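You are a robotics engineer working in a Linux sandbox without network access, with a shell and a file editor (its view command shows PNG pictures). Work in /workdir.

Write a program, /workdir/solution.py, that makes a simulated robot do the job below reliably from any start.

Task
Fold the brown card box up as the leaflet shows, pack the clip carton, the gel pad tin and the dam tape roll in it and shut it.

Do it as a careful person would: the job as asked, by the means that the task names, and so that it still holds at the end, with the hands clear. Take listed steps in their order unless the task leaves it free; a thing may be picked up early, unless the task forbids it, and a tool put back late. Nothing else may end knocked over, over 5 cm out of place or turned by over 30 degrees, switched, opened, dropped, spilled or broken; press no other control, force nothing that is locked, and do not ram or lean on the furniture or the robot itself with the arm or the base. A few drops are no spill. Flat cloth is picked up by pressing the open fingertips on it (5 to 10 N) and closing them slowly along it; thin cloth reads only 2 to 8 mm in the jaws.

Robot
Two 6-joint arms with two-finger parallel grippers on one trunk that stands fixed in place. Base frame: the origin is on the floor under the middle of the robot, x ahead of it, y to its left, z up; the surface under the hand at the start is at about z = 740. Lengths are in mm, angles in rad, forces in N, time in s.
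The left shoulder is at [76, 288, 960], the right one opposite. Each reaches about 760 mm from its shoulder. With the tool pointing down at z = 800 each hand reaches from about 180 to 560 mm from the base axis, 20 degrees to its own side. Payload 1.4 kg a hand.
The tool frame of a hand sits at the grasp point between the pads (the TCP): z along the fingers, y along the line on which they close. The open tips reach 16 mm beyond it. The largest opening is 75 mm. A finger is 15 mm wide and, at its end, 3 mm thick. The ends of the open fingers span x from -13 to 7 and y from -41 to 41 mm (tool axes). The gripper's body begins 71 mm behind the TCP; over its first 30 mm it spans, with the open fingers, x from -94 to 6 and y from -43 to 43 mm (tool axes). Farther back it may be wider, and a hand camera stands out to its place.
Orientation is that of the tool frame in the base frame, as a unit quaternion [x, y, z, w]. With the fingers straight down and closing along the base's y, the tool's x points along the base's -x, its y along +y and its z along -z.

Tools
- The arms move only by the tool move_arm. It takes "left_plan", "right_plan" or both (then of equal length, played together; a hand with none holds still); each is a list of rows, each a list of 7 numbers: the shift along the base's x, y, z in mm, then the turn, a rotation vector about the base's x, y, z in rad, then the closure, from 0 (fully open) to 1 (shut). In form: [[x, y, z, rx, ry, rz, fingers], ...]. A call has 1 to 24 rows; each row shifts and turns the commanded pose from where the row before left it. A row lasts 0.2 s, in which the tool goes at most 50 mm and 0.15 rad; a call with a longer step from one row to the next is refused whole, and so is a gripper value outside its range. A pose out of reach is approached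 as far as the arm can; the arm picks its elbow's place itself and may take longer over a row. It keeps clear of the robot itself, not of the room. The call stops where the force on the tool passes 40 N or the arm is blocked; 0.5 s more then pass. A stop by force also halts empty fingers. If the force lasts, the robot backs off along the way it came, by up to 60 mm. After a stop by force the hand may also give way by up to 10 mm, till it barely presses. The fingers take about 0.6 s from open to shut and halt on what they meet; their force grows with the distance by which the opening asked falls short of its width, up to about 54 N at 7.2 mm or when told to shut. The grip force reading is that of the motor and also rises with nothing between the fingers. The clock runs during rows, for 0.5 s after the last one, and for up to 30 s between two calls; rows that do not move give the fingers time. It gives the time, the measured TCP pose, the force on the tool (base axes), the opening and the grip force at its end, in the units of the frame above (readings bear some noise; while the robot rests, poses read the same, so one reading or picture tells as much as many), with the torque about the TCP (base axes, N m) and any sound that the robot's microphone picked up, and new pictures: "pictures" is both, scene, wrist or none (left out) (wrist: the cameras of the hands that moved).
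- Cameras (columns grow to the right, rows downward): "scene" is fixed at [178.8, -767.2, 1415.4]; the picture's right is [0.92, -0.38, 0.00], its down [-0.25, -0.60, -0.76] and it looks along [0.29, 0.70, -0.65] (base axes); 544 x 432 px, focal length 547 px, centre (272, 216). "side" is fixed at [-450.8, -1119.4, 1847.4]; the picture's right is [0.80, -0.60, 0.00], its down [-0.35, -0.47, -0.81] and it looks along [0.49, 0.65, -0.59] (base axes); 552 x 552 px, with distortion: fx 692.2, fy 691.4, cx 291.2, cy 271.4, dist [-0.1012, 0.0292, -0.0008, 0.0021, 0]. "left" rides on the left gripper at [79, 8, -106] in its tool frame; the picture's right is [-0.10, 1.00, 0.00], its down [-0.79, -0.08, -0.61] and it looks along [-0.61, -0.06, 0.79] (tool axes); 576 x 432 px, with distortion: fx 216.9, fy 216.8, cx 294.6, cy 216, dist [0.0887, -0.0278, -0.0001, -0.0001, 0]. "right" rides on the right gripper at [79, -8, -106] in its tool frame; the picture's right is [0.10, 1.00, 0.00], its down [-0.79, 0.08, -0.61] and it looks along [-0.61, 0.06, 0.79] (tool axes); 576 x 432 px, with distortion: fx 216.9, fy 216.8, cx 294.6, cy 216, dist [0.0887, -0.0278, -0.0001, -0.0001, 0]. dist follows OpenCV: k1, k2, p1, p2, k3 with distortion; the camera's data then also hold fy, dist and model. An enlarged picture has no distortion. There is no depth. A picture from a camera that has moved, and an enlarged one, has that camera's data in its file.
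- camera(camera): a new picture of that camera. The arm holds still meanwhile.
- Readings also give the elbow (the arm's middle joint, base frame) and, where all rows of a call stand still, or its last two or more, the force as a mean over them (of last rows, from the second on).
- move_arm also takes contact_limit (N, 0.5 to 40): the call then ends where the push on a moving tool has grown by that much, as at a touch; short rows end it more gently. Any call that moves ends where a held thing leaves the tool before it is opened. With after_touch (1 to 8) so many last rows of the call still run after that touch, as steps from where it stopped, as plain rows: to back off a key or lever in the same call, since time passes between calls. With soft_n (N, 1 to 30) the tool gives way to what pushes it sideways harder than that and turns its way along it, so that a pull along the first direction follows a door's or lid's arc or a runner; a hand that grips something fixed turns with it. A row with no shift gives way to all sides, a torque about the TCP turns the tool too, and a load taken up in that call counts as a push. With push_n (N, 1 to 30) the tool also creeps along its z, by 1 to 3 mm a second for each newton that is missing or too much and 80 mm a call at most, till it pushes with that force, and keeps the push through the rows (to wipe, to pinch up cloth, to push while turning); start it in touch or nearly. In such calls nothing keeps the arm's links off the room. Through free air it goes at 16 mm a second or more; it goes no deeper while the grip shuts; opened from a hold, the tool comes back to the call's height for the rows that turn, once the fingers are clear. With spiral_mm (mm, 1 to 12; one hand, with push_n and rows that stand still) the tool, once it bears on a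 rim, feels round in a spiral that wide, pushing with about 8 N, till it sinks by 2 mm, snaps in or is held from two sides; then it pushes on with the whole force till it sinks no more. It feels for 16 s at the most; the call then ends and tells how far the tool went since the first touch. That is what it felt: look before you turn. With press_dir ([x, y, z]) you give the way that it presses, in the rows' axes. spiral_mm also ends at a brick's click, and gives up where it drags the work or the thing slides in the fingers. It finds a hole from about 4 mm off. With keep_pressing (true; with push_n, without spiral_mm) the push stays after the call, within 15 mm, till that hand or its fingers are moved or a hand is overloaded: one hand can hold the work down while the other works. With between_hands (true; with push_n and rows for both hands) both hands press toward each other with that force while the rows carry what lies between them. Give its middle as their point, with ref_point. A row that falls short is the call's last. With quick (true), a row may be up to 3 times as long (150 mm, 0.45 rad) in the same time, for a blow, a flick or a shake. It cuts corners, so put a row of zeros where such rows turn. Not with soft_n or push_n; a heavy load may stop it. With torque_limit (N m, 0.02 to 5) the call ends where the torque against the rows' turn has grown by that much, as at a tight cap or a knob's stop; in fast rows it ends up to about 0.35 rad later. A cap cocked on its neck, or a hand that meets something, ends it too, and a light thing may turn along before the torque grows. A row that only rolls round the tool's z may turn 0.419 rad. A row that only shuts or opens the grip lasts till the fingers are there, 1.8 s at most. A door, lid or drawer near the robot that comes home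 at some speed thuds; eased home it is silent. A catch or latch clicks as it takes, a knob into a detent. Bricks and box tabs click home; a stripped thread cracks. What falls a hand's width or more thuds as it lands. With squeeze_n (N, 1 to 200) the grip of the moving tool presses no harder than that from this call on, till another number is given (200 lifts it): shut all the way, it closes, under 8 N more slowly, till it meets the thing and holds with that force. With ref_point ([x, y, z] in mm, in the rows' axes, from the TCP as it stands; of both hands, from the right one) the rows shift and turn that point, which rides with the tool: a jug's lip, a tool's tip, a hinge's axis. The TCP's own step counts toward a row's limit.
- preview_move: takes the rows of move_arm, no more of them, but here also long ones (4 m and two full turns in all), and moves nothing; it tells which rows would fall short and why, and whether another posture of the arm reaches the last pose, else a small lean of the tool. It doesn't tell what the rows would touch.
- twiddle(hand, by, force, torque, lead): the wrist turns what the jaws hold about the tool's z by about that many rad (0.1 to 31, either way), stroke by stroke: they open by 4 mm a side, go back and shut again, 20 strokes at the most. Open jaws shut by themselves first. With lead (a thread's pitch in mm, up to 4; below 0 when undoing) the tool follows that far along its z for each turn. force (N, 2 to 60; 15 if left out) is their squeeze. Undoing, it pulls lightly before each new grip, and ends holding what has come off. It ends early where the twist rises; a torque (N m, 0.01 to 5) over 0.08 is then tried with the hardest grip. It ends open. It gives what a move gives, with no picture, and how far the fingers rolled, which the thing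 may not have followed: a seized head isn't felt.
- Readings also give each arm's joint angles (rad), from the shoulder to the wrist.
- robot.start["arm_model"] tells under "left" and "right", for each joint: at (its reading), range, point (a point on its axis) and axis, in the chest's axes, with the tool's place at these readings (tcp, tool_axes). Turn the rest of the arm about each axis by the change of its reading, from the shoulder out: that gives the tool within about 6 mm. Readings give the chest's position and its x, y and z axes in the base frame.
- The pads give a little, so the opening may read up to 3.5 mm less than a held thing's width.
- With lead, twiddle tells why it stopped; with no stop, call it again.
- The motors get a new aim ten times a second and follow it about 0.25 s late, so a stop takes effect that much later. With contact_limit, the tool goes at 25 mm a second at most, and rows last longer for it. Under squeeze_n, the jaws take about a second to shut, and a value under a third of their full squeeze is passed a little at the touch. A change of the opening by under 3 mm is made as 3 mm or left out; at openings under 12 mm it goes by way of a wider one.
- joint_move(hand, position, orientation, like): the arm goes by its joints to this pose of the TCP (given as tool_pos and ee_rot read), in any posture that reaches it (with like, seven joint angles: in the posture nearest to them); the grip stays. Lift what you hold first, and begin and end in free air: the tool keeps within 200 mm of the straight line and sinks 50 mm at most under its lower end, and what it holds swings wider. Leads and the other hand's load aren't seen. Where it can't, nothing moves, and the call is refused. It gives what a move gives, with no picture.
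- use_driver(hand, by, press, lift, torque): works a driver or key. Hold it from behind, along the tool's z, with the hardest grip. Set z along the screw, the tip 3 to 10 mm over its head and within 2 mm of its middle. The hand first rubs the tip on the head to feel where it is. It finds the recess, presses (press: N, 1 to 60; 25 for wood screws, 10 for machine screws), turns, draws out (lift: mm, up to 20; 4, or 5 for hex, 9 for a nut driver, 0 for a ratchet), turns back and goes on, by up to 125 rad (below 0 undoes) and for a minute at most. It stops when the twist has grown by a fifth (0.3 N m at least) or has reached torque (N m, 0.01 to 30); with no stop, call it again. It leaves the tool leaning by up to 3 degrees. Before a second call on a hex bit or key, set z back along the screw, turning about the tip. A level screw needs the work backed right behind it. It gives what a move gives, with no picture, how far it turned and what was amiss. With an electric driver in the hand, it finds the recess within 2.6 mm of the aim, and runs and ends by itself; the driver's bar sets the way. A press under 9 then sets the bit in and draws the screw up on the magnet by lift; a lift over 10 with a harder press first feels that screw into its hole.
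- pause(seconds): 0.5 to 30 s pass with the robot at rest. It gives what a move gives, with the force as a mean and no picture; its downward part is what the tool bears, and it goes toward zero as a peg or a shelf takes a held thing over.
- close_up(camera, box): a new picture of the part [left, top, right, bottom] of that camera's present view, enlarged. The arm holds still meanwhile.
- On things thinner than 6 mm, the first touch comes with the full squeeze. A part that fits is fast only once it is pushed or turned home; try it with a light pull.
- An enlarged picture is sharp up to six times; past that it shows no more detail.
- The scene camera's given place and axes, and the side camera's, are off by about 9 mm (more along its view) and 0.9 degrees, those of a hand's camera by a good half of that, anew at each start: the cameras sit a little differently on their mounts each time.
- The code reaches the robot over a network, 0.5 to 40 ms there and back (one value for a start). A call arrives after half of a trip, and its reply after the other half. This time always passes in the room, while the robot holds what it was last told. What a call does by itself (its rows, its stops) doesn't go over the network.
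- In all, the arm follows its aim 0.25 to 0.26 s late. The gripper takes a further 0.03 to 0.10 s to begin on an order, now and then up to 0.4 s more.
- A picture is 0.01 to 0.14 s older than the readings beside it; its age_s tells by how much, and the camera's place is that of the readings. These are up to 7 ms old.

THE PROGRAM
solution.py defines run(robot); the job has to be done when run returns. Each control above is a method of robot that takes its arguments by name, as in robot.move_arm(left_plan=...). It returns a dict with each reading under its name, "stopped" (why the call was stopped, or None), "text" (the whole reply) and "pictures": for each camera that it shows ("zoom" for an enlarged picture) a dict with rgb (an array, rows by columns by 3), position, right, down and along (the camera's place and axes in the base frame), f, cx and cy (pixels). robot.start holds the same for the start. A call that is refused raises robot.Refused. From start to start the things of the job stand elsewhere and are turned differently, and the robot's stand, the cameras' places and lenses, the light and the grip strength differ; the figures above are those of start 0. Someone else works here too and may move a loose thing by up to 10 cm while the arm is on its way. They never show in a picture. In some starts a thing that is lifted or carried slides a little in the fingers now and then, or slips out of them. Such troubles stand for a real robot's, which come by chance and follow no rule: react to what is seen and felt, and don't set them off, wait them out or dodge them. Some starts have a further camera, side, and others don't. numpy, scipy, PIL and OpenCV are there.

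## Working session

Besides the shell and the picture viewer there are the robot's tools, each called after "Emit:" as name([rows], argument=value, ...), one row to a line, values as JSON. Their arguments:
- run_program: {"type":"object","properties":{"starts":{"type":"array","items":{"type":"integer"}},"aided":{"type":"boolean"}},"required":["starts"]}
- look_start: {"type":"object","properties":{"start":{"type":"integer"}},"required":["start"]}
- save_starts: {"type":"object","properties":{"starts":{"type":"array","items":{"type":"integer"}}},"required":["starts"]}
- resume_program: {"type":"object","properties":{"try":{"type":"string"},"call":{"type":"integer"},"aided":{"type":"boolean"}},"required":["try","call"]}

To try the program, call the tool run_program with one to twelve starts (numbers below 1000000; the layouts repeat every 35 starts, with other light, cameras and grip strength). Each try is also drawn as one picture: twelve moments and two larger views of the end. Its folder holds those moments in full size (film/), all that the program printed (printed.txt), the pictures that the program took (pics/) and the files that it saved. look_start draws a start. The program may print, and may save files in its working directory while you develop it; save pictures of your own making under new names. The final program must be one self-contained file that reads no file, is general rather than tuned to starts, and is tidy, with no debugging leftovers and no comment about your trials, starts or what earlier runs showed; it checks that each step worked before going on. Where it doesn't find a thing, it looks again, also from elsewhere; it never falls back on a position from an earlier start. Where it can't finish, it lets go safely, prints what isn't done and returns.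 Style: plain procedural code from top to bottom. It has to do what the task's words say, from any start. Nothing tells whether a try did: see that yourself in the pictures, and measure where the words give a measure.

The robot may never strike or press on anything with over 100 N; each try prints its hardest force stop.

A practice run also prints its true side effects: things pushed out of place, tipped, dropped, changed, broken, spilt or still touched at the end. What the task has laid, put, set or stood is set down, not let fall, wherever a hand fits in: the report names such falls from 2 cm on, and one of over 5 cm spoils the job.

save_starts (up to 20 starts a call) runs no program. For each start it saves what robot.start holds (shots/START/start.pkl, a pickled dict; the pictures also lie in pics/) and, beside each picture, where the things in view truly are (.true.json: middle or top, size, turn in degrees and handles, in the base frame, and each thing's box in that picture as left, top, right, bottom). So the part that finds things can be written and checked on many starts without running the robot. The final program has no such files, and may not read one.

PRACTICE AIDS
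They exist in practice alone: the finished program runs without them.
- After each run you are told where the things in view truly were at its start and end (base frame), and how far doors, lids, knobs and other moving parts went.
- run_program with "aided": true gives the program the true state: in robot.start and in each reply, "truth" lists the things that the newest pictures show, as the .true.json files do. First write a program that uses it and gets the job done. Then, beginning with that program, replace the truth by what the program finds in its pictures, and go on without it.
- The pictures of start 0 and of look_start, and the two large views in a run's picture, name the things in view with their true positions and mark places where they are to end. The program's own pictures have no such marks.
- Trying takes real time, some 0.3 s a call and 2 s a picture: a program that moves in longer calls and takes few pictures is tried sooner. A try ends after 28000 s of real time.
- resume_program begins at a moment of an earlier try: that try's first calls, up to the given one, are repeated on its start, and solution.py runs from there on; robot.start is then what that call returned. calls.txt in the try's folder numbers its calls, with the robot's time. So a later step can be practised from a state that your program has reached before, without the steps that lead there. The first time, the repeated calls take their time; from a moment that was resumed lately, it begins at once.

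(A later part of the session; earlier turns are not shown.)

```bash
cd /workdir; cat p5.py; cat dry.py
```

```text
def changed(box, **angles):
    new = dict(box, angles=box['angles'].copy())
    for name, angle in angles.items():
        new['angles'][INDEX[name.replace('_', ' ')]] = angle
    return new


def pose_on(box, name, point, R):
    """Where a point and axes of the flat blank lie on their panel."""
    turn, shift = (part[INDEX[name]] for part in panel_frames(box))
    return shift + turn @ point, turn @ R


def on_front(box, lean=42):
    return pose_on(box, 'base', vec(24, -65.5, 35), tool(0, -lean))


def take_front(hand):
    p, R = on_front(S['box'])
    travel({hand: way(p - 45 * R[:, 2], R, closure(44), at=np.zeros(3))})
    settle(hand, within=2)
    move({hand: way(p)}, speed=60)
    move({hand: way(grip=1)}, hold=4)


def carry_box(hand, x, y, yaw):
    """Set the tray that the hand holds by its front wall level, and slide it to a place."""
    box = S['box']
    level = [changed(box, base=a) for a in np.linspace(box['angles'][0], 0, 5)[1:]] * int(box['angles'][0] > 0)
    S['box'] = dict(flat_box(x, y, yaw), angles=changed(box, base=0)['angles'])
    move({hand: [way(*on_front(b)) for b in level] + [way(force=-3 * UP), way(*on_front(S['box'])), way(force=-12 * UP)]}, speed=80, turn=0.5)
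    settle(hand, within=2) if False else None


def let_go(hand, opening=34, back=60):
    arm = S['arm'][hand]
    move({hand: [way(force=np.zeros(3)), way(grip=closure(opening), seconds=0.8), way(arm['p'] - back * arm['R'][:, 2], at=np.zeros(3))]})


def fold_wing(name, first, lean=10, top=153):
    """Take a wing by its faces from the lid's end, and turn it well past the right angle."""
    hand, box, s = 'left', S['box'], np.sign(PANELS[name][3][0][0])
    point, R = vec(116 * s, 220, 0), about(UP, -lean * s) @ frame([0, -1, 0], [0, 0, -s])
    wall, lid, now = (box['angles'][INDEX[n]] for n in ('back wall', 'lid', name))

    def turned(angle):
        part = np.clip((angle - now - first) / 90, 0, 1)
        return pose_on(changed(box, back_wall=wall + 12 * part, lid=lid + 8 * part, **{name: angle}), name, point, R)

    p, turn = turned(now)[0], turned(now + first)[1]
    travel({hand: way(p - 45 * turn[:, 2], turn, closure(56), at=np.zeros(3))})
    settle(hand, within=2)
    move({hand: way(p)}, speed=60); truth(cam=hand); show('at', hand)
    move({hand: way(grip=1)}, hold=4); truth(cam=None); show('grip', hand)
    for part in np.array_split(np.linspace(now + first, top, 12), 3):
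        move({hand: [way(*turned(angle)) for angle in part]}, turn=0.6); truth(cam=None); show(round(part[-1]), hand, 'right')
    zoom(p, 150)
    S['robot'].pause(seconds=7); truth(cam=None)
    move({hand: [way(*turned(angle)) for angle in np.linspace(top, 94, 5)[1:]]}, turn=0.6); truth(cam=None)
    move({hand: way(*pose_on(changed(box, lid=lid + 4, **{name: 94}), name, point, R))}); truth(cam=None)
    let_go(hand, 30); truth(cam=hand)
    S['box'] = changed(box, lid=lid + 4, **{name: 92})


def fold_flap(top=112):
    """Take the flap by its faces and turn it over while the lid is lowered onto the table, which bears the strain."""
    hand, name, box = 'left', 'lid flap', S['box']
    point, R = vec(0, 278, 0), about(UP, 30) @ frame([0, -1, 0], [0, 0, -1])
    wall, lid, now = (box['angles'][INDEX[n]] for n in ('back wall', 'lid', name))

    def turned(part, flap):
        return pose_on(changed(box, base=wall * part, lid=lid + (15 - lid) * part, lid_flap=flap), name, point, R)

    p, turn = turned(0, now)
    travel({hand: way(p - 45 * turn[:, 2], turn, closure(50), at=np.zeros(3))})
    settle(hand, within=2)
    move({hand: way(p)}, speed=60); truth(cam=hand); show('at', hand)
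    move({hand: way(grip=1)}, hold=4); truth(cam=None); show('grip', hand)
    for parts in np.array_split(np.linspace(0, 1, 10)[1:], 3):
        move({hand: [way(*turned(part, now + (top - now) * part)) for part in parts]}, speed=80, turn=0.5); truth(cam=None); show(round(parts[-1], 1), hand)
    zoom(p, 200)
    S['robot'].pause(seconds=7); truth(cam=None)
    for parts in np.array_split(np.linspace(1, 0, 7)[1:], 3):
        move({hand: [way(*turned(part, top * (0.6 + 0.4 * part))) for part in parts]}, speed=80, turn=0.5); truth(cam=None)
    let_go(hand, 30); truth(cam=hand)
    S['box'] = changed(box, lid_flap=0.6 * top)


def behind_lid(wall, lid, force=None):
    """The way point of a hand with one fingertip on the lid and the other behind the back wall."""
    tip = polar(49.3, wall) + polar(58, wall + lid) + polar(2, wall + lid - 90)
    across = tip - polar(36, wall) - polar(2.5, wall - 90)
    R, opening = tool(90, min(66, 180 - heading(across[::2]))), np.linalg.norm(across) * (wall > 60)
    return local(tip + [0, 66, 0], R, closure(opening), force, vec(0, np.sign(R[2, 1]) * opening / 2, 16))


def on_flap(lid, flap, off=0):
    return polar(49.3, 90) + polar(127.9, 90 + lid) + polar(24, 90 + lid + flap) + polar(2 + off, lid + flap, 54)


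def shut_lid():
    """One hand bends the back wall and the lid over, while the other holds the box down and then tucks the flap in."""
    behind, ahead = work_at('back wall')
    travel({ahead: local([-100, 87, 58], tool(90, -50), 1, at=TIP), behind: dict(behind_lid(50, 0), p=local([170, 66, 55])['p'])})
    settle(ahead, behind)
    move({ahead: [local([-100, 87, 49]), local(force=-9 * UP)]}, speed=30); show('hold', ahead); truth(cam=ahead)
    move({behind: [behind_lid(wall, lid, polar(force, wall + lid + 90)) for wall, lid, force in ((38, 0, 0), (55, 0, 0.3), (72, 2, 0.8), (90, 6, 1.5))]}, speed=60); show('up', behind, ahead); truth(cam=None)
    force = 2.5
    for lid in (20, 34, 48, 59, 59, 59):
        move({behind: behind_lid(90, lid, polar(force, 190 + lid))}, speed=40); show((lid, round(force, 1)), behind, ahead); truth(cam=None)
        short = (S['arm'][behind]['p'] + S['arm'][behind]['R'] @ S['arm'][behind]['at'] - place_of(behind, S['arm'][behind]['at'])) @ S['axes'] @ polar(1, 180 + lid)
        force = np.clip(force + 0.25 * short, 1, 7)
        if lid == 59 and abs(short) < 1.5:
            break
    zoom(W(0, 0, 50), 150)
    save('lid')
    if 'Fake' in str(S['robot'].r) or DEV['truth']['lid']['now'] > 45: shut_2()


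def shut_2():
    behind, ahead = work_at('back wall')
    flap = S['box']['angles'][INDEX['lid flap']]
    down = np.linalg.norm(S['arm'][behind]['force'])
    move({behind: local(force=down * vec(-0.3, 0, -1))})
    move({ahead: [local(force=np.zeros(3)), local([-106, 87, 58]), local([-175, 87, 75]), local(on_flap(60, flap, 30), tool(90, -58)), local(on_flap(60, flap, 8))]}, speed=80); show('front', behind, ahead); truth(cam=ahead)
    for angle in np.linspace(flap, 112, 4):
        push = (angle - flap) / 12
        move({ahead: local(on_flap(60, angle), force=vec(push, 0, 0)), behind: local(force=vec(-0.7 * push - 0.3 * down, 0, -down))}, speed=30); show(round(angle), behind, ahead); truth(cam=None)
    truth(cam=ahead)
    for lid in (68, 76):
        move({ahead: local(on_flap(lid, 108)), behind: behind_lid(90, lid)}, speed=30); show(lid, behind, ahead); truth(cam=None)
    truth(cam=ahead)
    save('tucked')
    move({ahead: [local(force=np.zeros(3)), local([-170, 54, 75]), local([-150, 0, 115]), local([-112, 0, 100], tool(90, -35))], behind: local(force=vec(-1.5, 0, -4))}, speed=60); show('away', behind, ahead); truth(cam=None)
    move({ahead: local([-112, 0, 51], force=-4 * UP), behind: behind_lid(90, 90)}, speed=30); show('down', behind, ahead); truth(cam=None)
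    move({ahead: local(force=-12 * UP)}); show('press', behind, ahead); truth(cam=None)
    S['robot'].pause(seconds=10); truth(cam=None)
    move({behind: [local(force=np.zeros(3)), local([-30, 66, 110])]}); truth(cam=None)
    lift_off(ahead); truth('end'); zoom(W(0, 0, 50), 150, 'side')
import sys,runpy,pickle,numpy as np,os,io,contextlib
from scipy.spatial.transform import Rotation as Rot
os.chdir('/tmp'); G={}; exec(open('/workdir/solution.py').read(),G); S=G['S']
class Fake:
    Refused=Exception; start={}
    def reply(s,grips={}):
        r=dict(S['reply'],stopped=None,text='',truth=[])
        return r
    def move_arm(s,**kw): return s.reply()
    def __getattr__(s,n): return lambda **kw: s.reply()
om=G['_move']; worst=[]
GX,GY=[a.ravel() for a in np.meshgrid(np.arange(-140,140,8.),np.arange(-180,290,8.))]
def surface():
    T,t=G['panel_frames'](S['box'])
    return np.vstack([G['outline_points'](S['box'])]+[np.c_[GX,GY][G['within'](p[3],GX,GY)]@T[i][:,:2].T+t[i] for i,p in enumerate(G['PANELS'].values())])
def mv(ways,**kw):
    w={h:x if isinstance(x,list) else [x] for h,x in ways.items()}
    path=G['sample'](w,kw.get('speed',200),kw.get('turn',.65)); info=[]
    for h in path:
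        m=min(G['margin'](h,s['p'],s['R']) for s in path[h]); e=min((G['balls'](s['p'],s['R'])[:,0]-G['BALLS'][:,3]).min() for s in path[h]); pts=surface(); c=min(G['clearance'](s['p'],s['R'],75*(1-s['grip']),pts[np.linalg.norm((pts-s['p']-s['R']@[0,0,16])@s['R']*[1,0.4,1],axis=1)>32]) for s in path[h]); info.append(f'{h[0]} m={m:.2f} x={e:.0f} c={c:.0f}')
    n=len(next(iter(path.values()))); pose=lambda h,i:(path[h][i] if h in path else S['arm'][h])
    g=min(G['gap_between'](*[G['balls'](pose(h,i)['p'],pose(h,i)['R']) for h in G['HANDS']]) for i in range(n))
    fr=sys._getframe(2); fr=fr.f_back if fr.f_code.co_name=='travel' else fr; ln=f'{fr.f_lineno} {fr.f_code.co_name}'; bad=any(float(i.split()[1][2:])<.1 or float(i.split()[2][2:])<150 or float(i.split()[3][2:])<3 for i in info) or g<10
    if (bad and 'shift_box' not in ln) or '-v' in sys.argv: sys.stderr.write(f"{'!!' if bad else '  '} line {ln} {info} gap={g:.0f} {[np.round(path[h][-1]['p']) for h in path]}\n")
    try: ok=om(ways,**kw)
    except G['Trouble'] as e:
        sys.stderr.write(f'   {e}\n')
        for h in path: S['arm'][h].update(path[h][-1])
        return True
    r=S['reply']=dict(S['reply'])
    for h in path:
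        a=S['arm'][h]; q=G['joints_for'](h,a['p'],a['R']); p,R=G['forward'](h,q)[:2]
        r[h+'_tool_pos']=p; r[h+'_ee_rot']=Rot.from_matrix(R).as_quat(); r[h+'_width']=75*(1-a['grip']) if 'squeeze_n' not in kw or kw['squeeze_n']>100 else r[h+'_width']
    return True
G['_move']=mv
for n in ("show","insist","truth",'hzoom','zoom','save','settle','observe','look'): G[n]=lambda *a,**k:None
G['ang']=lambda *a:[0]*len(a)
with contextlib.redirect_stdout(sys.stdout if "-p" in sys.argv else io.StringIO()): G['run'](Fake())
print('dry ok')
```

```bash
cd /workdir; ls runs | tail -30 | tr '\n' ' '; ls runs/041* runs/046* runs/062*; for f in x1 x2 x3 x4 x5; do echo "--- $f"; cat $f.py; done; cat an5.py; python an5.py
```

```text
033_start15 034_start12 035_start12 036_start12 037_start12 038_start12 039_start12 040_start12 041_start12 042_start12 043_start12 044_start12 045_start12 046_start12 047_start12 048_start12 049_start12 050_start12 051_start12 052_start12 053_start12 054_start12 055_start12 056_start12 057_start12 058_start12 059_start12 060_start12 061_start12 062_start12 runs/041_start12:
calls.txt
ck_ears.pkl
ck_pose2.pkl
film
film.png
pics
printed.txt
solution.py

runs/046_start12:
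calls.txt
ck_front.pkl
ck_rolled.pkl
ck_under.pkl
film
film.png
pics
printed.txt
solution.py

runs/062_start12:
calls.txt
ck_lid.pkl
ck_tucked.pkl
film
film.png
pics
printed.txt
solution.py
--- x1
def W(*v): b=S['box']; return b['p']+b['R']@(vec(*v)-[0,0,1.5])
def V(*v): return S['box']['R']@vec(*v)
def drag(x,y,yaw,N=12):
    b=S['box']; y0=heading(b['R'][:,0]); d=wrap(yaw-y0)
    arm=about(UP,-d/2)@vec(0,95,0)
    Rs={h:about([-SIDE[h],0,0],20)@about([0,1,0],-20)@DOWN for h in HANDS}
    pt=lambda h,u:b['p']+u*vec(x-b['p'][0],y-b['p'][1],0)+SIDE[h]*about(UP,d*u)@arm+[0,0,3]
    move({h:[way(pt(h,0)+[0,0,60],Rs[h],1,at=TIP),way(pt(h,0)+[0,0,10])] for h in HANDS})
    move({h:[way(pt(h,0)),way(force=[0,0,-N])] for h in HANDS},speed=40); show('press',*HANDS)
    n=int(abs(d)/10)+1
    move({h:[way(pt(h,(i+1)/n)) for i in range(n)] for h in HANDS},speed=70); show('dragged',*HANDS)
    move({h:[way(force=[0,0,0]),way(pt(h,1)+[0,0,70])] for h in HANDS})
def relook(h):
    S['spots'].append(vec(*S['box']['p'][:2],heading(S['box']['R'][:,0])))
    move({OTHER[h]:parked(OTHER[h])})
    for p,R in viewing_poses(h,2):
        move({h:way(p,R,0,at=TIP)},hold=3,pictures='wrist'); print(learn_from(h,S['reply']['pictures'][h],10),S['spots'][-1])
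def run(robot):
    begin(Spy(robot)); DEV['side']=robot.start['pictures'].get('side')
    calibrate(); save('cal')
    drag(330,20,-90); truth('dragged')
    S['box']=true_box(); S['box']['p'][0]+=8; relook('right'); save('pose1')
--- x2
def run(robot):
    begin(robot); rng=np.random.default_rng(0); out=[]
    move({h:parked(h) for h in HANDS})
    def test(h,p,R):
        p0,R0=S['arm'][h]['sent']; mid=vec(400,-300,900)
        rows=[[*map(float,mid-p0),*map(float,rotvec(R@R0.T)),1.],[*map(float,p-mid),0,0,0,1.]]
        r=robot.preview_move(right_plan=rows); return r
    n=0
    while n<260:
        R=rot([rng.uniform(-.4,1.2),0,0])@rot([0,rng.uniform(-1.1,.3),0])@about(UP,rng.uniform(-110,130))@DOWN
        p=vec(rng.uniform(200,380),rng.uniform(-350,100),rng.uniform(760,900))
        if margin('right',p,R)<.1 or margin('right',vec(400,-300,900),R)<.05: continue
        m=min((p+R@[100,0,-120])[0],(p+R@[-44,0,-220])[0],(p+R@[-100,0,-90])[0])
        if not 90<m<230: continue
        r=test('right',p,R); out.append(('body',p,R,r['text'])); n+=1
    print(r.keys()); print(out[0][3]); print(out[1][3]);print(out[2][3])
    L=(vec(380,30,790),about([-1,0,0],15)@about([0,1,0],-10)@DOWN)
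    move({'left':way(*L,1,at=np.zeros(3))}); L=read_pose('left'); n=0
    while n<260:
        R=rot([rng.uniform(-.3,.7),0,0])@rot([0,rng.uniform(-.5,.2),0])@about(UP,rng.uniform(-110,130))@DOWN
        p=vec(rng.uniform(300,470),rng.uniform(-130,10),rng.uniform(760,830))
        if margin('right',p,R)<.1 or margin('right',vec(400,-300,900),R)<.05: continue
        m=min((p+R@[100,0,-120])[0],(p+R@[-44,0,-220])[0],(p+R@[-100,0,-90])[0])
        if m<220: continue
        r=test('right',p,R); out.append(('hand',p,R,r['text'])); n+=1
    pickle.dump((L,out),open('prev.pkl','wb'))
--- x3
def run(robot):
    load(robot,'/workdir/runs/023_start12/ck_cal.pkl')
    P=20; N=12; v=30
    for F,m in (('right',1),):
        S['mirror']=m
        w=62; R=tool(90,4); inner=lambda w: pad_corner(R,w,[-1,0,0]); u=79
        move({F:[boxed([u,v,70],R,closure(w),[0,0,0],at=inner(w)),boxed([u,v,10])]}); settle(F); show('above',F)
        move({F:[boxed([u,v,3]),boxed(force=-P*UP)]},speed=30); show('down',F)
        move({F:boxed(grip=1,seconds=.2)},hold=6,squeeze_n=N); w=S['reply'][F+'_width']
        show('pinched',F); truth(cam=F)
        for a in (35,50):
            ok=move({F:boxed([u,v,3],tool(90,-a),at=inner(w))},hold=3,turn=.4); show('rolled',F); truth(cam=F)
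        move({F:boxed([u,v,3],tool(90,-25))},turn=.4)
        move({F:boxed([u,v,3],grip=closure(70),at=inner(70),force=-3*UP,seconds=.8)},squeeze_n=200); truth('open',cam=F)
        move({F:[boxed(force=[0,0,0]),boxed([u,v,60])]})
        arc=lambda t,r,**k: boxed([86.5+r*np.cos(np.radians(t)),v,1.5+r*np.sin(np.radians(t))],tool(90,90-t),at=TIP,**k)
        move({F:[arc(36,90,grip=closure(32)),boxed([140,v,32]),boxed([110,v,17])]}); show('around',F); truth(cam=F)
        move({F:boxed(grip=1)},hold=5); show('gripped',F); truth(cam=F)
        t0=36
        for t1 in (90,110,130,150):
            move({F:[arc(t,26,force=-6*UP) for t in np.linspace(t0,t1,int(abs(t1-t0)/10)+2)[1:]]},hold=3); show(f'at {t1}',F); print(S['reply'][F+'_wrist_torque']); truth(cam=F)
            t0=.62*(t1-13)+5
            move({F:[arc(t,26) for t in np.linspace(t1,t0,int(abs(t1-t0)/10)+2)[1:]]})
            move({F:boxed(grip=closure(30),force=[0,0,0])},hold=4); truth('free',cam=F)
            move({F:boxed(grip=1)},hold=4)
        move({F:boxed(grip=closure(30))},hold=4); move({F:arc(t0,90)}); S['robot'].pause(seconds=20); truth('later',cam=F)
--- x4
def run(robot):
    load(robot,'/workdir/runs/060_start12/ck_flap.pkl')
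    shut_lid()
--- x5
def run(robot):
    load(robot,'/workdir/runs/056_start12/ck_flap.pkl')
    T,t=[p[0] for p in panel_frames(S['box'])]; p=t+T@vec(-87,25,30); R=T@tool(90,0,-45); hand='right'; work_at('back wall')
    travel({hand: way(p-90*R[:,2],R,closure(34),at=np.zeros(3))}); truth(cam=None)
    for d in (60,40,20,0):
        move({hand:way(p-d*R[:,2])}); show(d,hand); truth(cam=None)
        if d in (40,0): zoom(p,130,'side'); zoom(p,130)
    move({hand: way(grip=1)}, hold=4); truth(cam=None); show('g',hand)
import pickle,numpy as np,sys,json,glob,cv2
G={}; exec(''.join(open(f).read() for f in ('p1.py','p2.py')),G); globals().update(G)
np.set_printoptions(precision=0,suppress=True,linewidth=200)
ims=[]
for n in range(23):
    st=pickle.load(open(f'shots/{n}/start.pkl','rb')); c=camera_of(st['pictures']['scene']); T={}
    for f in glob.glob(f'shots/{n}/pics/*.true.json'):
        d=json.load(open(f)); d=d if isinstance(d,list) else d.get('things',d)
        for t in d: T[t['name']]=t
    g=lambda k:(T[k]['centre'][:2],T[k].get('yaw')) if k in T else None
    print(n,c['position'],round(c['focal'][0]),'side' in st['pictures'],g('brown card box'),g('clip carton'),g('gel pad tin'),g('dam tape roll'),[k for k in T if 'card box' not in k and k not in('clip carton','gel pad tin','dam tape roll')])
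    im,seen=top_view(c,c['rgb'],740,4); im=(im*seen[...,None]).astype(np.uint8)[::-1,::-1,::-1].copy()
    for x in (200,300): cv2.line(im,(0,237-x//4),(349,237-x//4),(0,0,255),1)
    cv2.putText(im,str(n),(3,14),0,.5,(0,255,255),1); ims.append(im[30:225])
ims.append(ims[0]*0)
cv2.imwrite('pics/s.png',np.vstack([np.hstack(ims[i:i+4]) for i in range(0,24,4)]))
0 [ 179. -767. 1415.] 547 True ([493.0, -165.0], -3.0) ([290.0, 75.0], 175.0) ([468.0, -421.0], 92.0) ([348.0, 253.0], -4.0) []
1 [ 144.  167. 1781.] 488 True ([490.0, -55.0], 110.0) ([336.0, -298.0], 6.0) ([553.0, -365.0], -60.0) ([309.0, 32.0], 104.0) []
2 [ 466. -215. 1765.] 422 True ([410.0, 40.0], -60.0) ([284.0, -246.0], -103.0) ([396.0, -265.0], -176.0) ([381.0, 395.0], 132.0) []
3 [ 108.  -94. 1785.] 512 True ([315.0, 111.0], -98.0) ([367.0, -286.0], -19.0) ([457.0, -133.0], -148.0) ([415.0, 521.0], -67.0) []
4 [ 328. -224. 1791.] 498 True ([457.0, 44.0], -97.0) ([474.0, -180.0], 127.0) ([388.0, -222.0], 89.0) ([564.0, 239.0], 42.0) []
5 [ 302. -254. 1791.] 532 True ([402.0, 100.0], -120.0) ([648.0, -156.0], -27.0) ([537.0, -195.0], -24.0) ([524.0, 415.0], -78.0) []
6 [ 403. -329. 1766.] 405 True ([500.0, -35.0], -135.0) ([419.0, -306.0], 60.0) ([429.0, -201.0], -110.0) ([456.0, 244.0], -59.0) []
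7 [ 350.  -96. 1731.] 465 True ([429.0, 87.0], -108.0) ([501.0, -139.0], 42.0) ([424.0, -242.0], -121.0) ([474.0, 362.0], 108.0) []
8 [ 327. -108. 1700.] 416 True ([404.0, 41.0], -71.0) ([456.0, -155.0], -144.0) ([574.0, -188.0], -108.0) ([463.0, 340.0], 59.0) []
9 [ 340.  123. 1780.] 323 True ([475.0, -27.0], -26.0) ([362.0, -280.0], -78.0) ([541.0, -247.0], -145.0) ([461.0, 353.0], -136.0) []
10 [ 130. -312. 2041.] 594 True ([294.0, 112.0], -95.0) ([276.0, -170.0], 13.0) ([395.0, -113.0], -55.0) ([415.0, 322.0], -111.0) []
11 [ 344.  -29. 1812.] 515 True ([423.0, 109.0], 142.0) ([511.0, -243.0], -114.0) ([402.0, -232.0], -41.0) ([304.0, 317.0], 80.0) []
12 [ 285.  -50. 1783.] 441 True ([316.0, -39.0], -86.0) ([433.0, -305.0], 31.0) ([323.0, -341.0], -97.0) ([405.0, 160.0], -166.0) []
13 [ 277.  -99. 1755.] 372 True ([456.0, 141.0], 84.0) ([330.0, -236.0], 161.0) ([520.0, -215.0], -19.0) ([468.0, 349.0], -128.0) []
14 [ 382.   27. 1887.] 403 True ([460.0, 130.0], -118.0) ([472.0, -173.0], -13.0) ([486.0, -73.0], -130.0) ([595.0, 521.0], 22.0) []
15 [  -7.    8. 1770.] 504 True ([396.0, 35.0], -13.0) ([259.0, -199.0], -35.0) ([375.0, -267.0], 139.0) ([257.0, 340.0], -87.0) []
16 [ 206.  -13. 1795.] 386 True ([349.0, 143.0], 40.0) ([301.0, -193.0], -133.0) ([235.0, -85.0], 164.0) ([433.0, 307.0], 164.0) []
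17 [ 360. -140. 1764.] 455 True ([334.0, 4.0], -71.0) ([494.0, -256.0], -28.0) ([508.0, -153.0], -114.0) ([376.0, 270.0], 173.0) []
18 [ 277. -412. 1711.] 492 True ([344.0, -63.0], -92.0) ([225.0, -287.0], 121.0) ([321.0, -286.0], -89.0) ([230.0, 146.0], -112.0) []
19 [ 501.  -38. 1800.] 391 True ([461.0, 2.0], -178.0) ([331.0, -407.0], 138.0) ([306.0, -292.0], 158.0) ([437.0, 249.0], -169.0) []
20 [ 291.  114. 1770.] 594 True ([537.0, -155.0], 106.0) ([305.0, -404.0], 161.0) ([504.0, -468.0], -153.0) ([602.0, 73.0], 151.0) []
21 [ 355. -265. 1737.] 389 True ([439.0, -103.0], -85.0) ([464.0, -298.0], -149.0) ([451.0, -403.0], 82.0) ([440.0, 94.0], 75.0) []
22 [ -54.   70. 2068.] 594 True ([437.0, -28.0], -124.0) ([273.0, -229.0], 147.0) ([437.0, -264.0], 7.0) ([388.0, 196.0], -92.0) []
```

```bash
cd /workdir; sed -n '/^def fold_ear/,/^def shift_box/p' runs/041_start12/solution.py | head -40; sed -n '/^def run(/,$p' runs/041_start12/solution.py; cat runs/041_start12/printed.txt | cut -c1-220 | head -70; for r in 047 048 049; do echo == $r; sed -n '/^def run(/,$p' runs/${r}_start12/solution.py; done
```

```text
def fold_ear(hand, name):
    """Take an ear by its faces from above and turn it well past the right angle."""
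    s, end = np.sign(PANELS[name][3][0])
    point, top, options = vec(111 * s, 108 * end, 0), 141, []
    for face in (1, -1):
        for lean in (0, -12, 12, -24, 24):
            for first in (0, 8, 16):
                R = about(UP, lean) @ frame([-s, 0, 0], [0, 0, face])
                poses = [on_panel(name, angle, point, R) for angle in np.linspace(first, top, 10)]
                options.append((min(ease(hand, p + lift * UP - R @ TIP, R) for p, R in poses for lift in (0, 50)) - first / 100 - abs(lean) / 100, poses))
    score, poses = max(options, key=lambda option: option[0])
    print(name, np.argmax([o[0] for o in options]), score)
    p, R = poses[0]
    move({hand: [way(p + 50 * UP, R, closure(44), np.zeros(3), TIP), way(p)]})
    settle(hand)
    move({hand: way(grip=1)}, hold=4)
    show('gripped', hand); truth('gripped', cam=hand)
    move({hand: [way(*pose) for pose in poses[1:]]}, turn=0.6, hold=3)
    show('in', hand); truth('in', cam=hand)
    S['robot'].pause(seconds=7)
    move({hand: [way(*pose) for pose in poses[-2:4:-1]]}, turn=0.6)
    move({hand: [way(grip=closure(24), seconds=0.6), way(poses[5][0] + 50 * UP)]})
    truth('free', cam=hand)


def shift_box(x, y, yaw):
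def run(robot):
    load(robot,'/workdir/runs/039_start12/ck_sides.pkl')
    shift_box(365,0,0); move({h:parked(h) for h in HANDS}); look(); truth('moved'); save('pose2')
    for wall in ('back','front'):
        F,H=work_at(wall+' wall')
        move({F:parked(F)})
        hold_down(H,vec(-215,0,0))
        for side in ('left','right'): fold_ear(F,f'{side} {wall} ear')
        lift_off(H)
    move({h:parked(h) for h in HANDS}); look()
    truth('ears'); save('ears')
hold right [-88.  30.  26.] 1 0.97
  T moved [360.0, 4.0, 742.0] 1.0 0 ls=82.4? rs=81.3?
CHECKPOINT pose2 call 83 t 219.5
left back ear 20 0.72
   gripped | l at [ 37.5 -77.7  25.2] err [ 0.2  0.5 -0.6] F [-0.3 -0.7  2.4] w 1.9 gap 169
  T gripped [359.0, 4.0, 742.0] 1.0 0 lbe=15.6 ls=81.9 rs=81.3?
   in | l at [-33.6 -62.8  29.3] err [2.6 0.5 1.5] F [ 6.9 -4.6  1.2] w 1.9 gap 30
  T in [359.0, 4.0, 742.0] 1.0 1 lbe=140.1 ls=81.8 rs=81.3
  T free [359.0, 4.0, 742.0] 1.0 0 lbe=82.9 ls=82.0 rs=81.3?
right back ear 15 0.5131882352885117
   gripped | l at [40.5 91.7 23.1] err [ 1.5  1.5 -1.1] F [-4.1  5.6  0.8] w 1.9 gap 140
  T gripped [359.0, 4.0, 742.0] 1.0 0 lbe=82.9 ls=82.0? rs=82.1
   in | l at [-33.7  65.8  27.9] err [ 2.5  2.  -0.3] F [-3.5  7.3 -0.9] w 1.9 gap 65
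  T in [359.0, 4.0, 742.0] 1.0 1 lbe=82.8 ls=82.0 rbe=140.6 rs=82.2
  T free [359.0, 5.0, 742.0] 1.0 0 fw=-1.2 lbe=82.8 ls=82.0? rbe=78.6 rs=82.2
left front ear 8 0.72
   gripped | r at [ 37.1 -77.6  25.9] err [-0.3  0.5  0.1] F [-0.6 -2.5  2.1] w 1.9 gap 172
  T gripped [359.0, 4.0, 742.0] 1.0 0 lbe=82.8 lfe=16.2 ls=82.1 rbe=78.6 rs=82.2?
   in | r at [-35.6 -63.4  27.7] err [ 0.8 -0.1 -0.1] F [ 5.6 -5.2 -0.5] w 1.9 gap 32
  T in [359.0, 4.0, 742.0] 1.0 0 lbe=82.8 lfe=140.7 ls=81.6 rbe=78.6 rs=82.2?
  T free [360.0, 4.0, 742.0] 1.0 0 lbe=82.8 lfe=83.3 ls=81.9 rbe=78.6 rs=82.2?
right front ear 0 0.6719754635643782
   gripped | r at [38.2 91.4 23.4] err [-0.8  1.2 -0.8] F [-4.5  5.4 -0.6] w 1.9 gap 141
  T gripped [360.0, 4.0, 742.0] 1.0 0 lbe=82.8 lfe=83.3? ls=81.9? rbe=78.6 rs=81.8
   in | r at [-35.1  66.2  26.9] err [ 1.3  2.4 -1.4] F [-4.   9.1 -0.5] w 1.9 gap 66
  T in [360.0, 4.0, 742.0] 1.0 0 lbe=82.8 lfe=83.3? ls=81.9? rbe=78.6 rfe=141.0 rs=81.7
  T free [360.0, 4.0, 742.0] 1.0 0 bw=-1.3 lbe=82.8 lfe=83.3? ls=81.9? lid=1.0 rbe=78.6 rfe=78.1 rs=82.0
  T ears [360.0, 4.0, 742.0] 1.0 0 bw=-1.3 lbe=82.8 lfe=83.2 ls=81.9? lid=1.0 rbe=78.6 rfe=78.1? rs=82.0?
CHECKPOINT ears call 146 t 363.4
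== 047
def run(robot):
    load(robot,'/workdir/runs/046_start12/ck_rolled.pkl')
    roll_3()
    move({h:parked(h) for h in HANDS}); look()
    truth('front'); zoom(W(0,0,20),150); save('front')
== 048
def run(robot):
    load(robot,'/workdir/runs/046_start12/ck_rolled.pkl')
    hand, holder = work_at('front wall')
    R = tool(90)
    move({hand: local([-8, 0, 12], R, at=TIP, grip=closure(36), force=vec(1, 0, -4))}, speed=30)
    move({hand: local([-6, 0, 8], grip=closure(26), force=vec(1, 0, -5))}, speed=30); show('down', hand); truth(cam=hand)
    move({hand: local([-3.5, 0, 9], grip=1, force=-1 * UP)}, hold=8); show('pinch', hand); truth(cam=hand)
    save('pinched')
    for n in (25,14,8,5):
        move({hand: way()}, hold=8, squeeze_n=n); show(n, hand); print(S['reply'][hand+'_grasp_force']); truth(cam=hand)
    move({hand: local([-3.5, 0, 2],force=-10*UP)}, speed=10, hold=8); show('drag', hand); truth(cam=hand)
    hzoom(hand,W(48,-62,2),30); hzoom(hand,W(-48,-62,2),30)
    move({hand: [local(grip=closure(30), force=np.zeros(3), seconds=0.8), local([-3.5, 0, 110])]}, squeeze_n=200); truth('free', cam=hand)
== 049
def run(robot):
    load(robot,'/workdir/runs/048_start12/ck_pinched.pkl')
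    DEV['calls']=210
    hand, holder = work_at('front wall')
    S['reply']=robot.start; adopt(hand); S['arm'][hand]['grip']=closure(30); S['arm'][hand]['at']=TIP
    R = tool(90)
    move({hand: [local([-3.5, 0, 75], tool(0), 1, at=TIP), local([-3.5,0,54])]}); settle(hand)
    move({hand: local([-3.5,0,50])}, speed=20)
    for f in (3,8,14,22,30):
        move({hand: way(force=-f*UP)}, hold=4); show(f, hand); truth(cam=hand); print([l for l in S['reply']['text'].split('\n') if 'ound' in l or 'lick' in l], [k for k in S['reply'] if 'left' not in k and 'right' not in k])
    lift_off(hand); truth('free', cam=hand)
    move({holder: [way(grip=closure(30), force=np.zeros(3), seconds=0.8), way(S['arm'][holder]['p'] - 80 * S['arm'][holder]['R'][:, 2])]})
    move({h:parked(h) for h in HANDS}); look()
    truth('front'); zoom(W(0,0,20),130); zoom(W(0,0,20),130,'side'); save('front')
```

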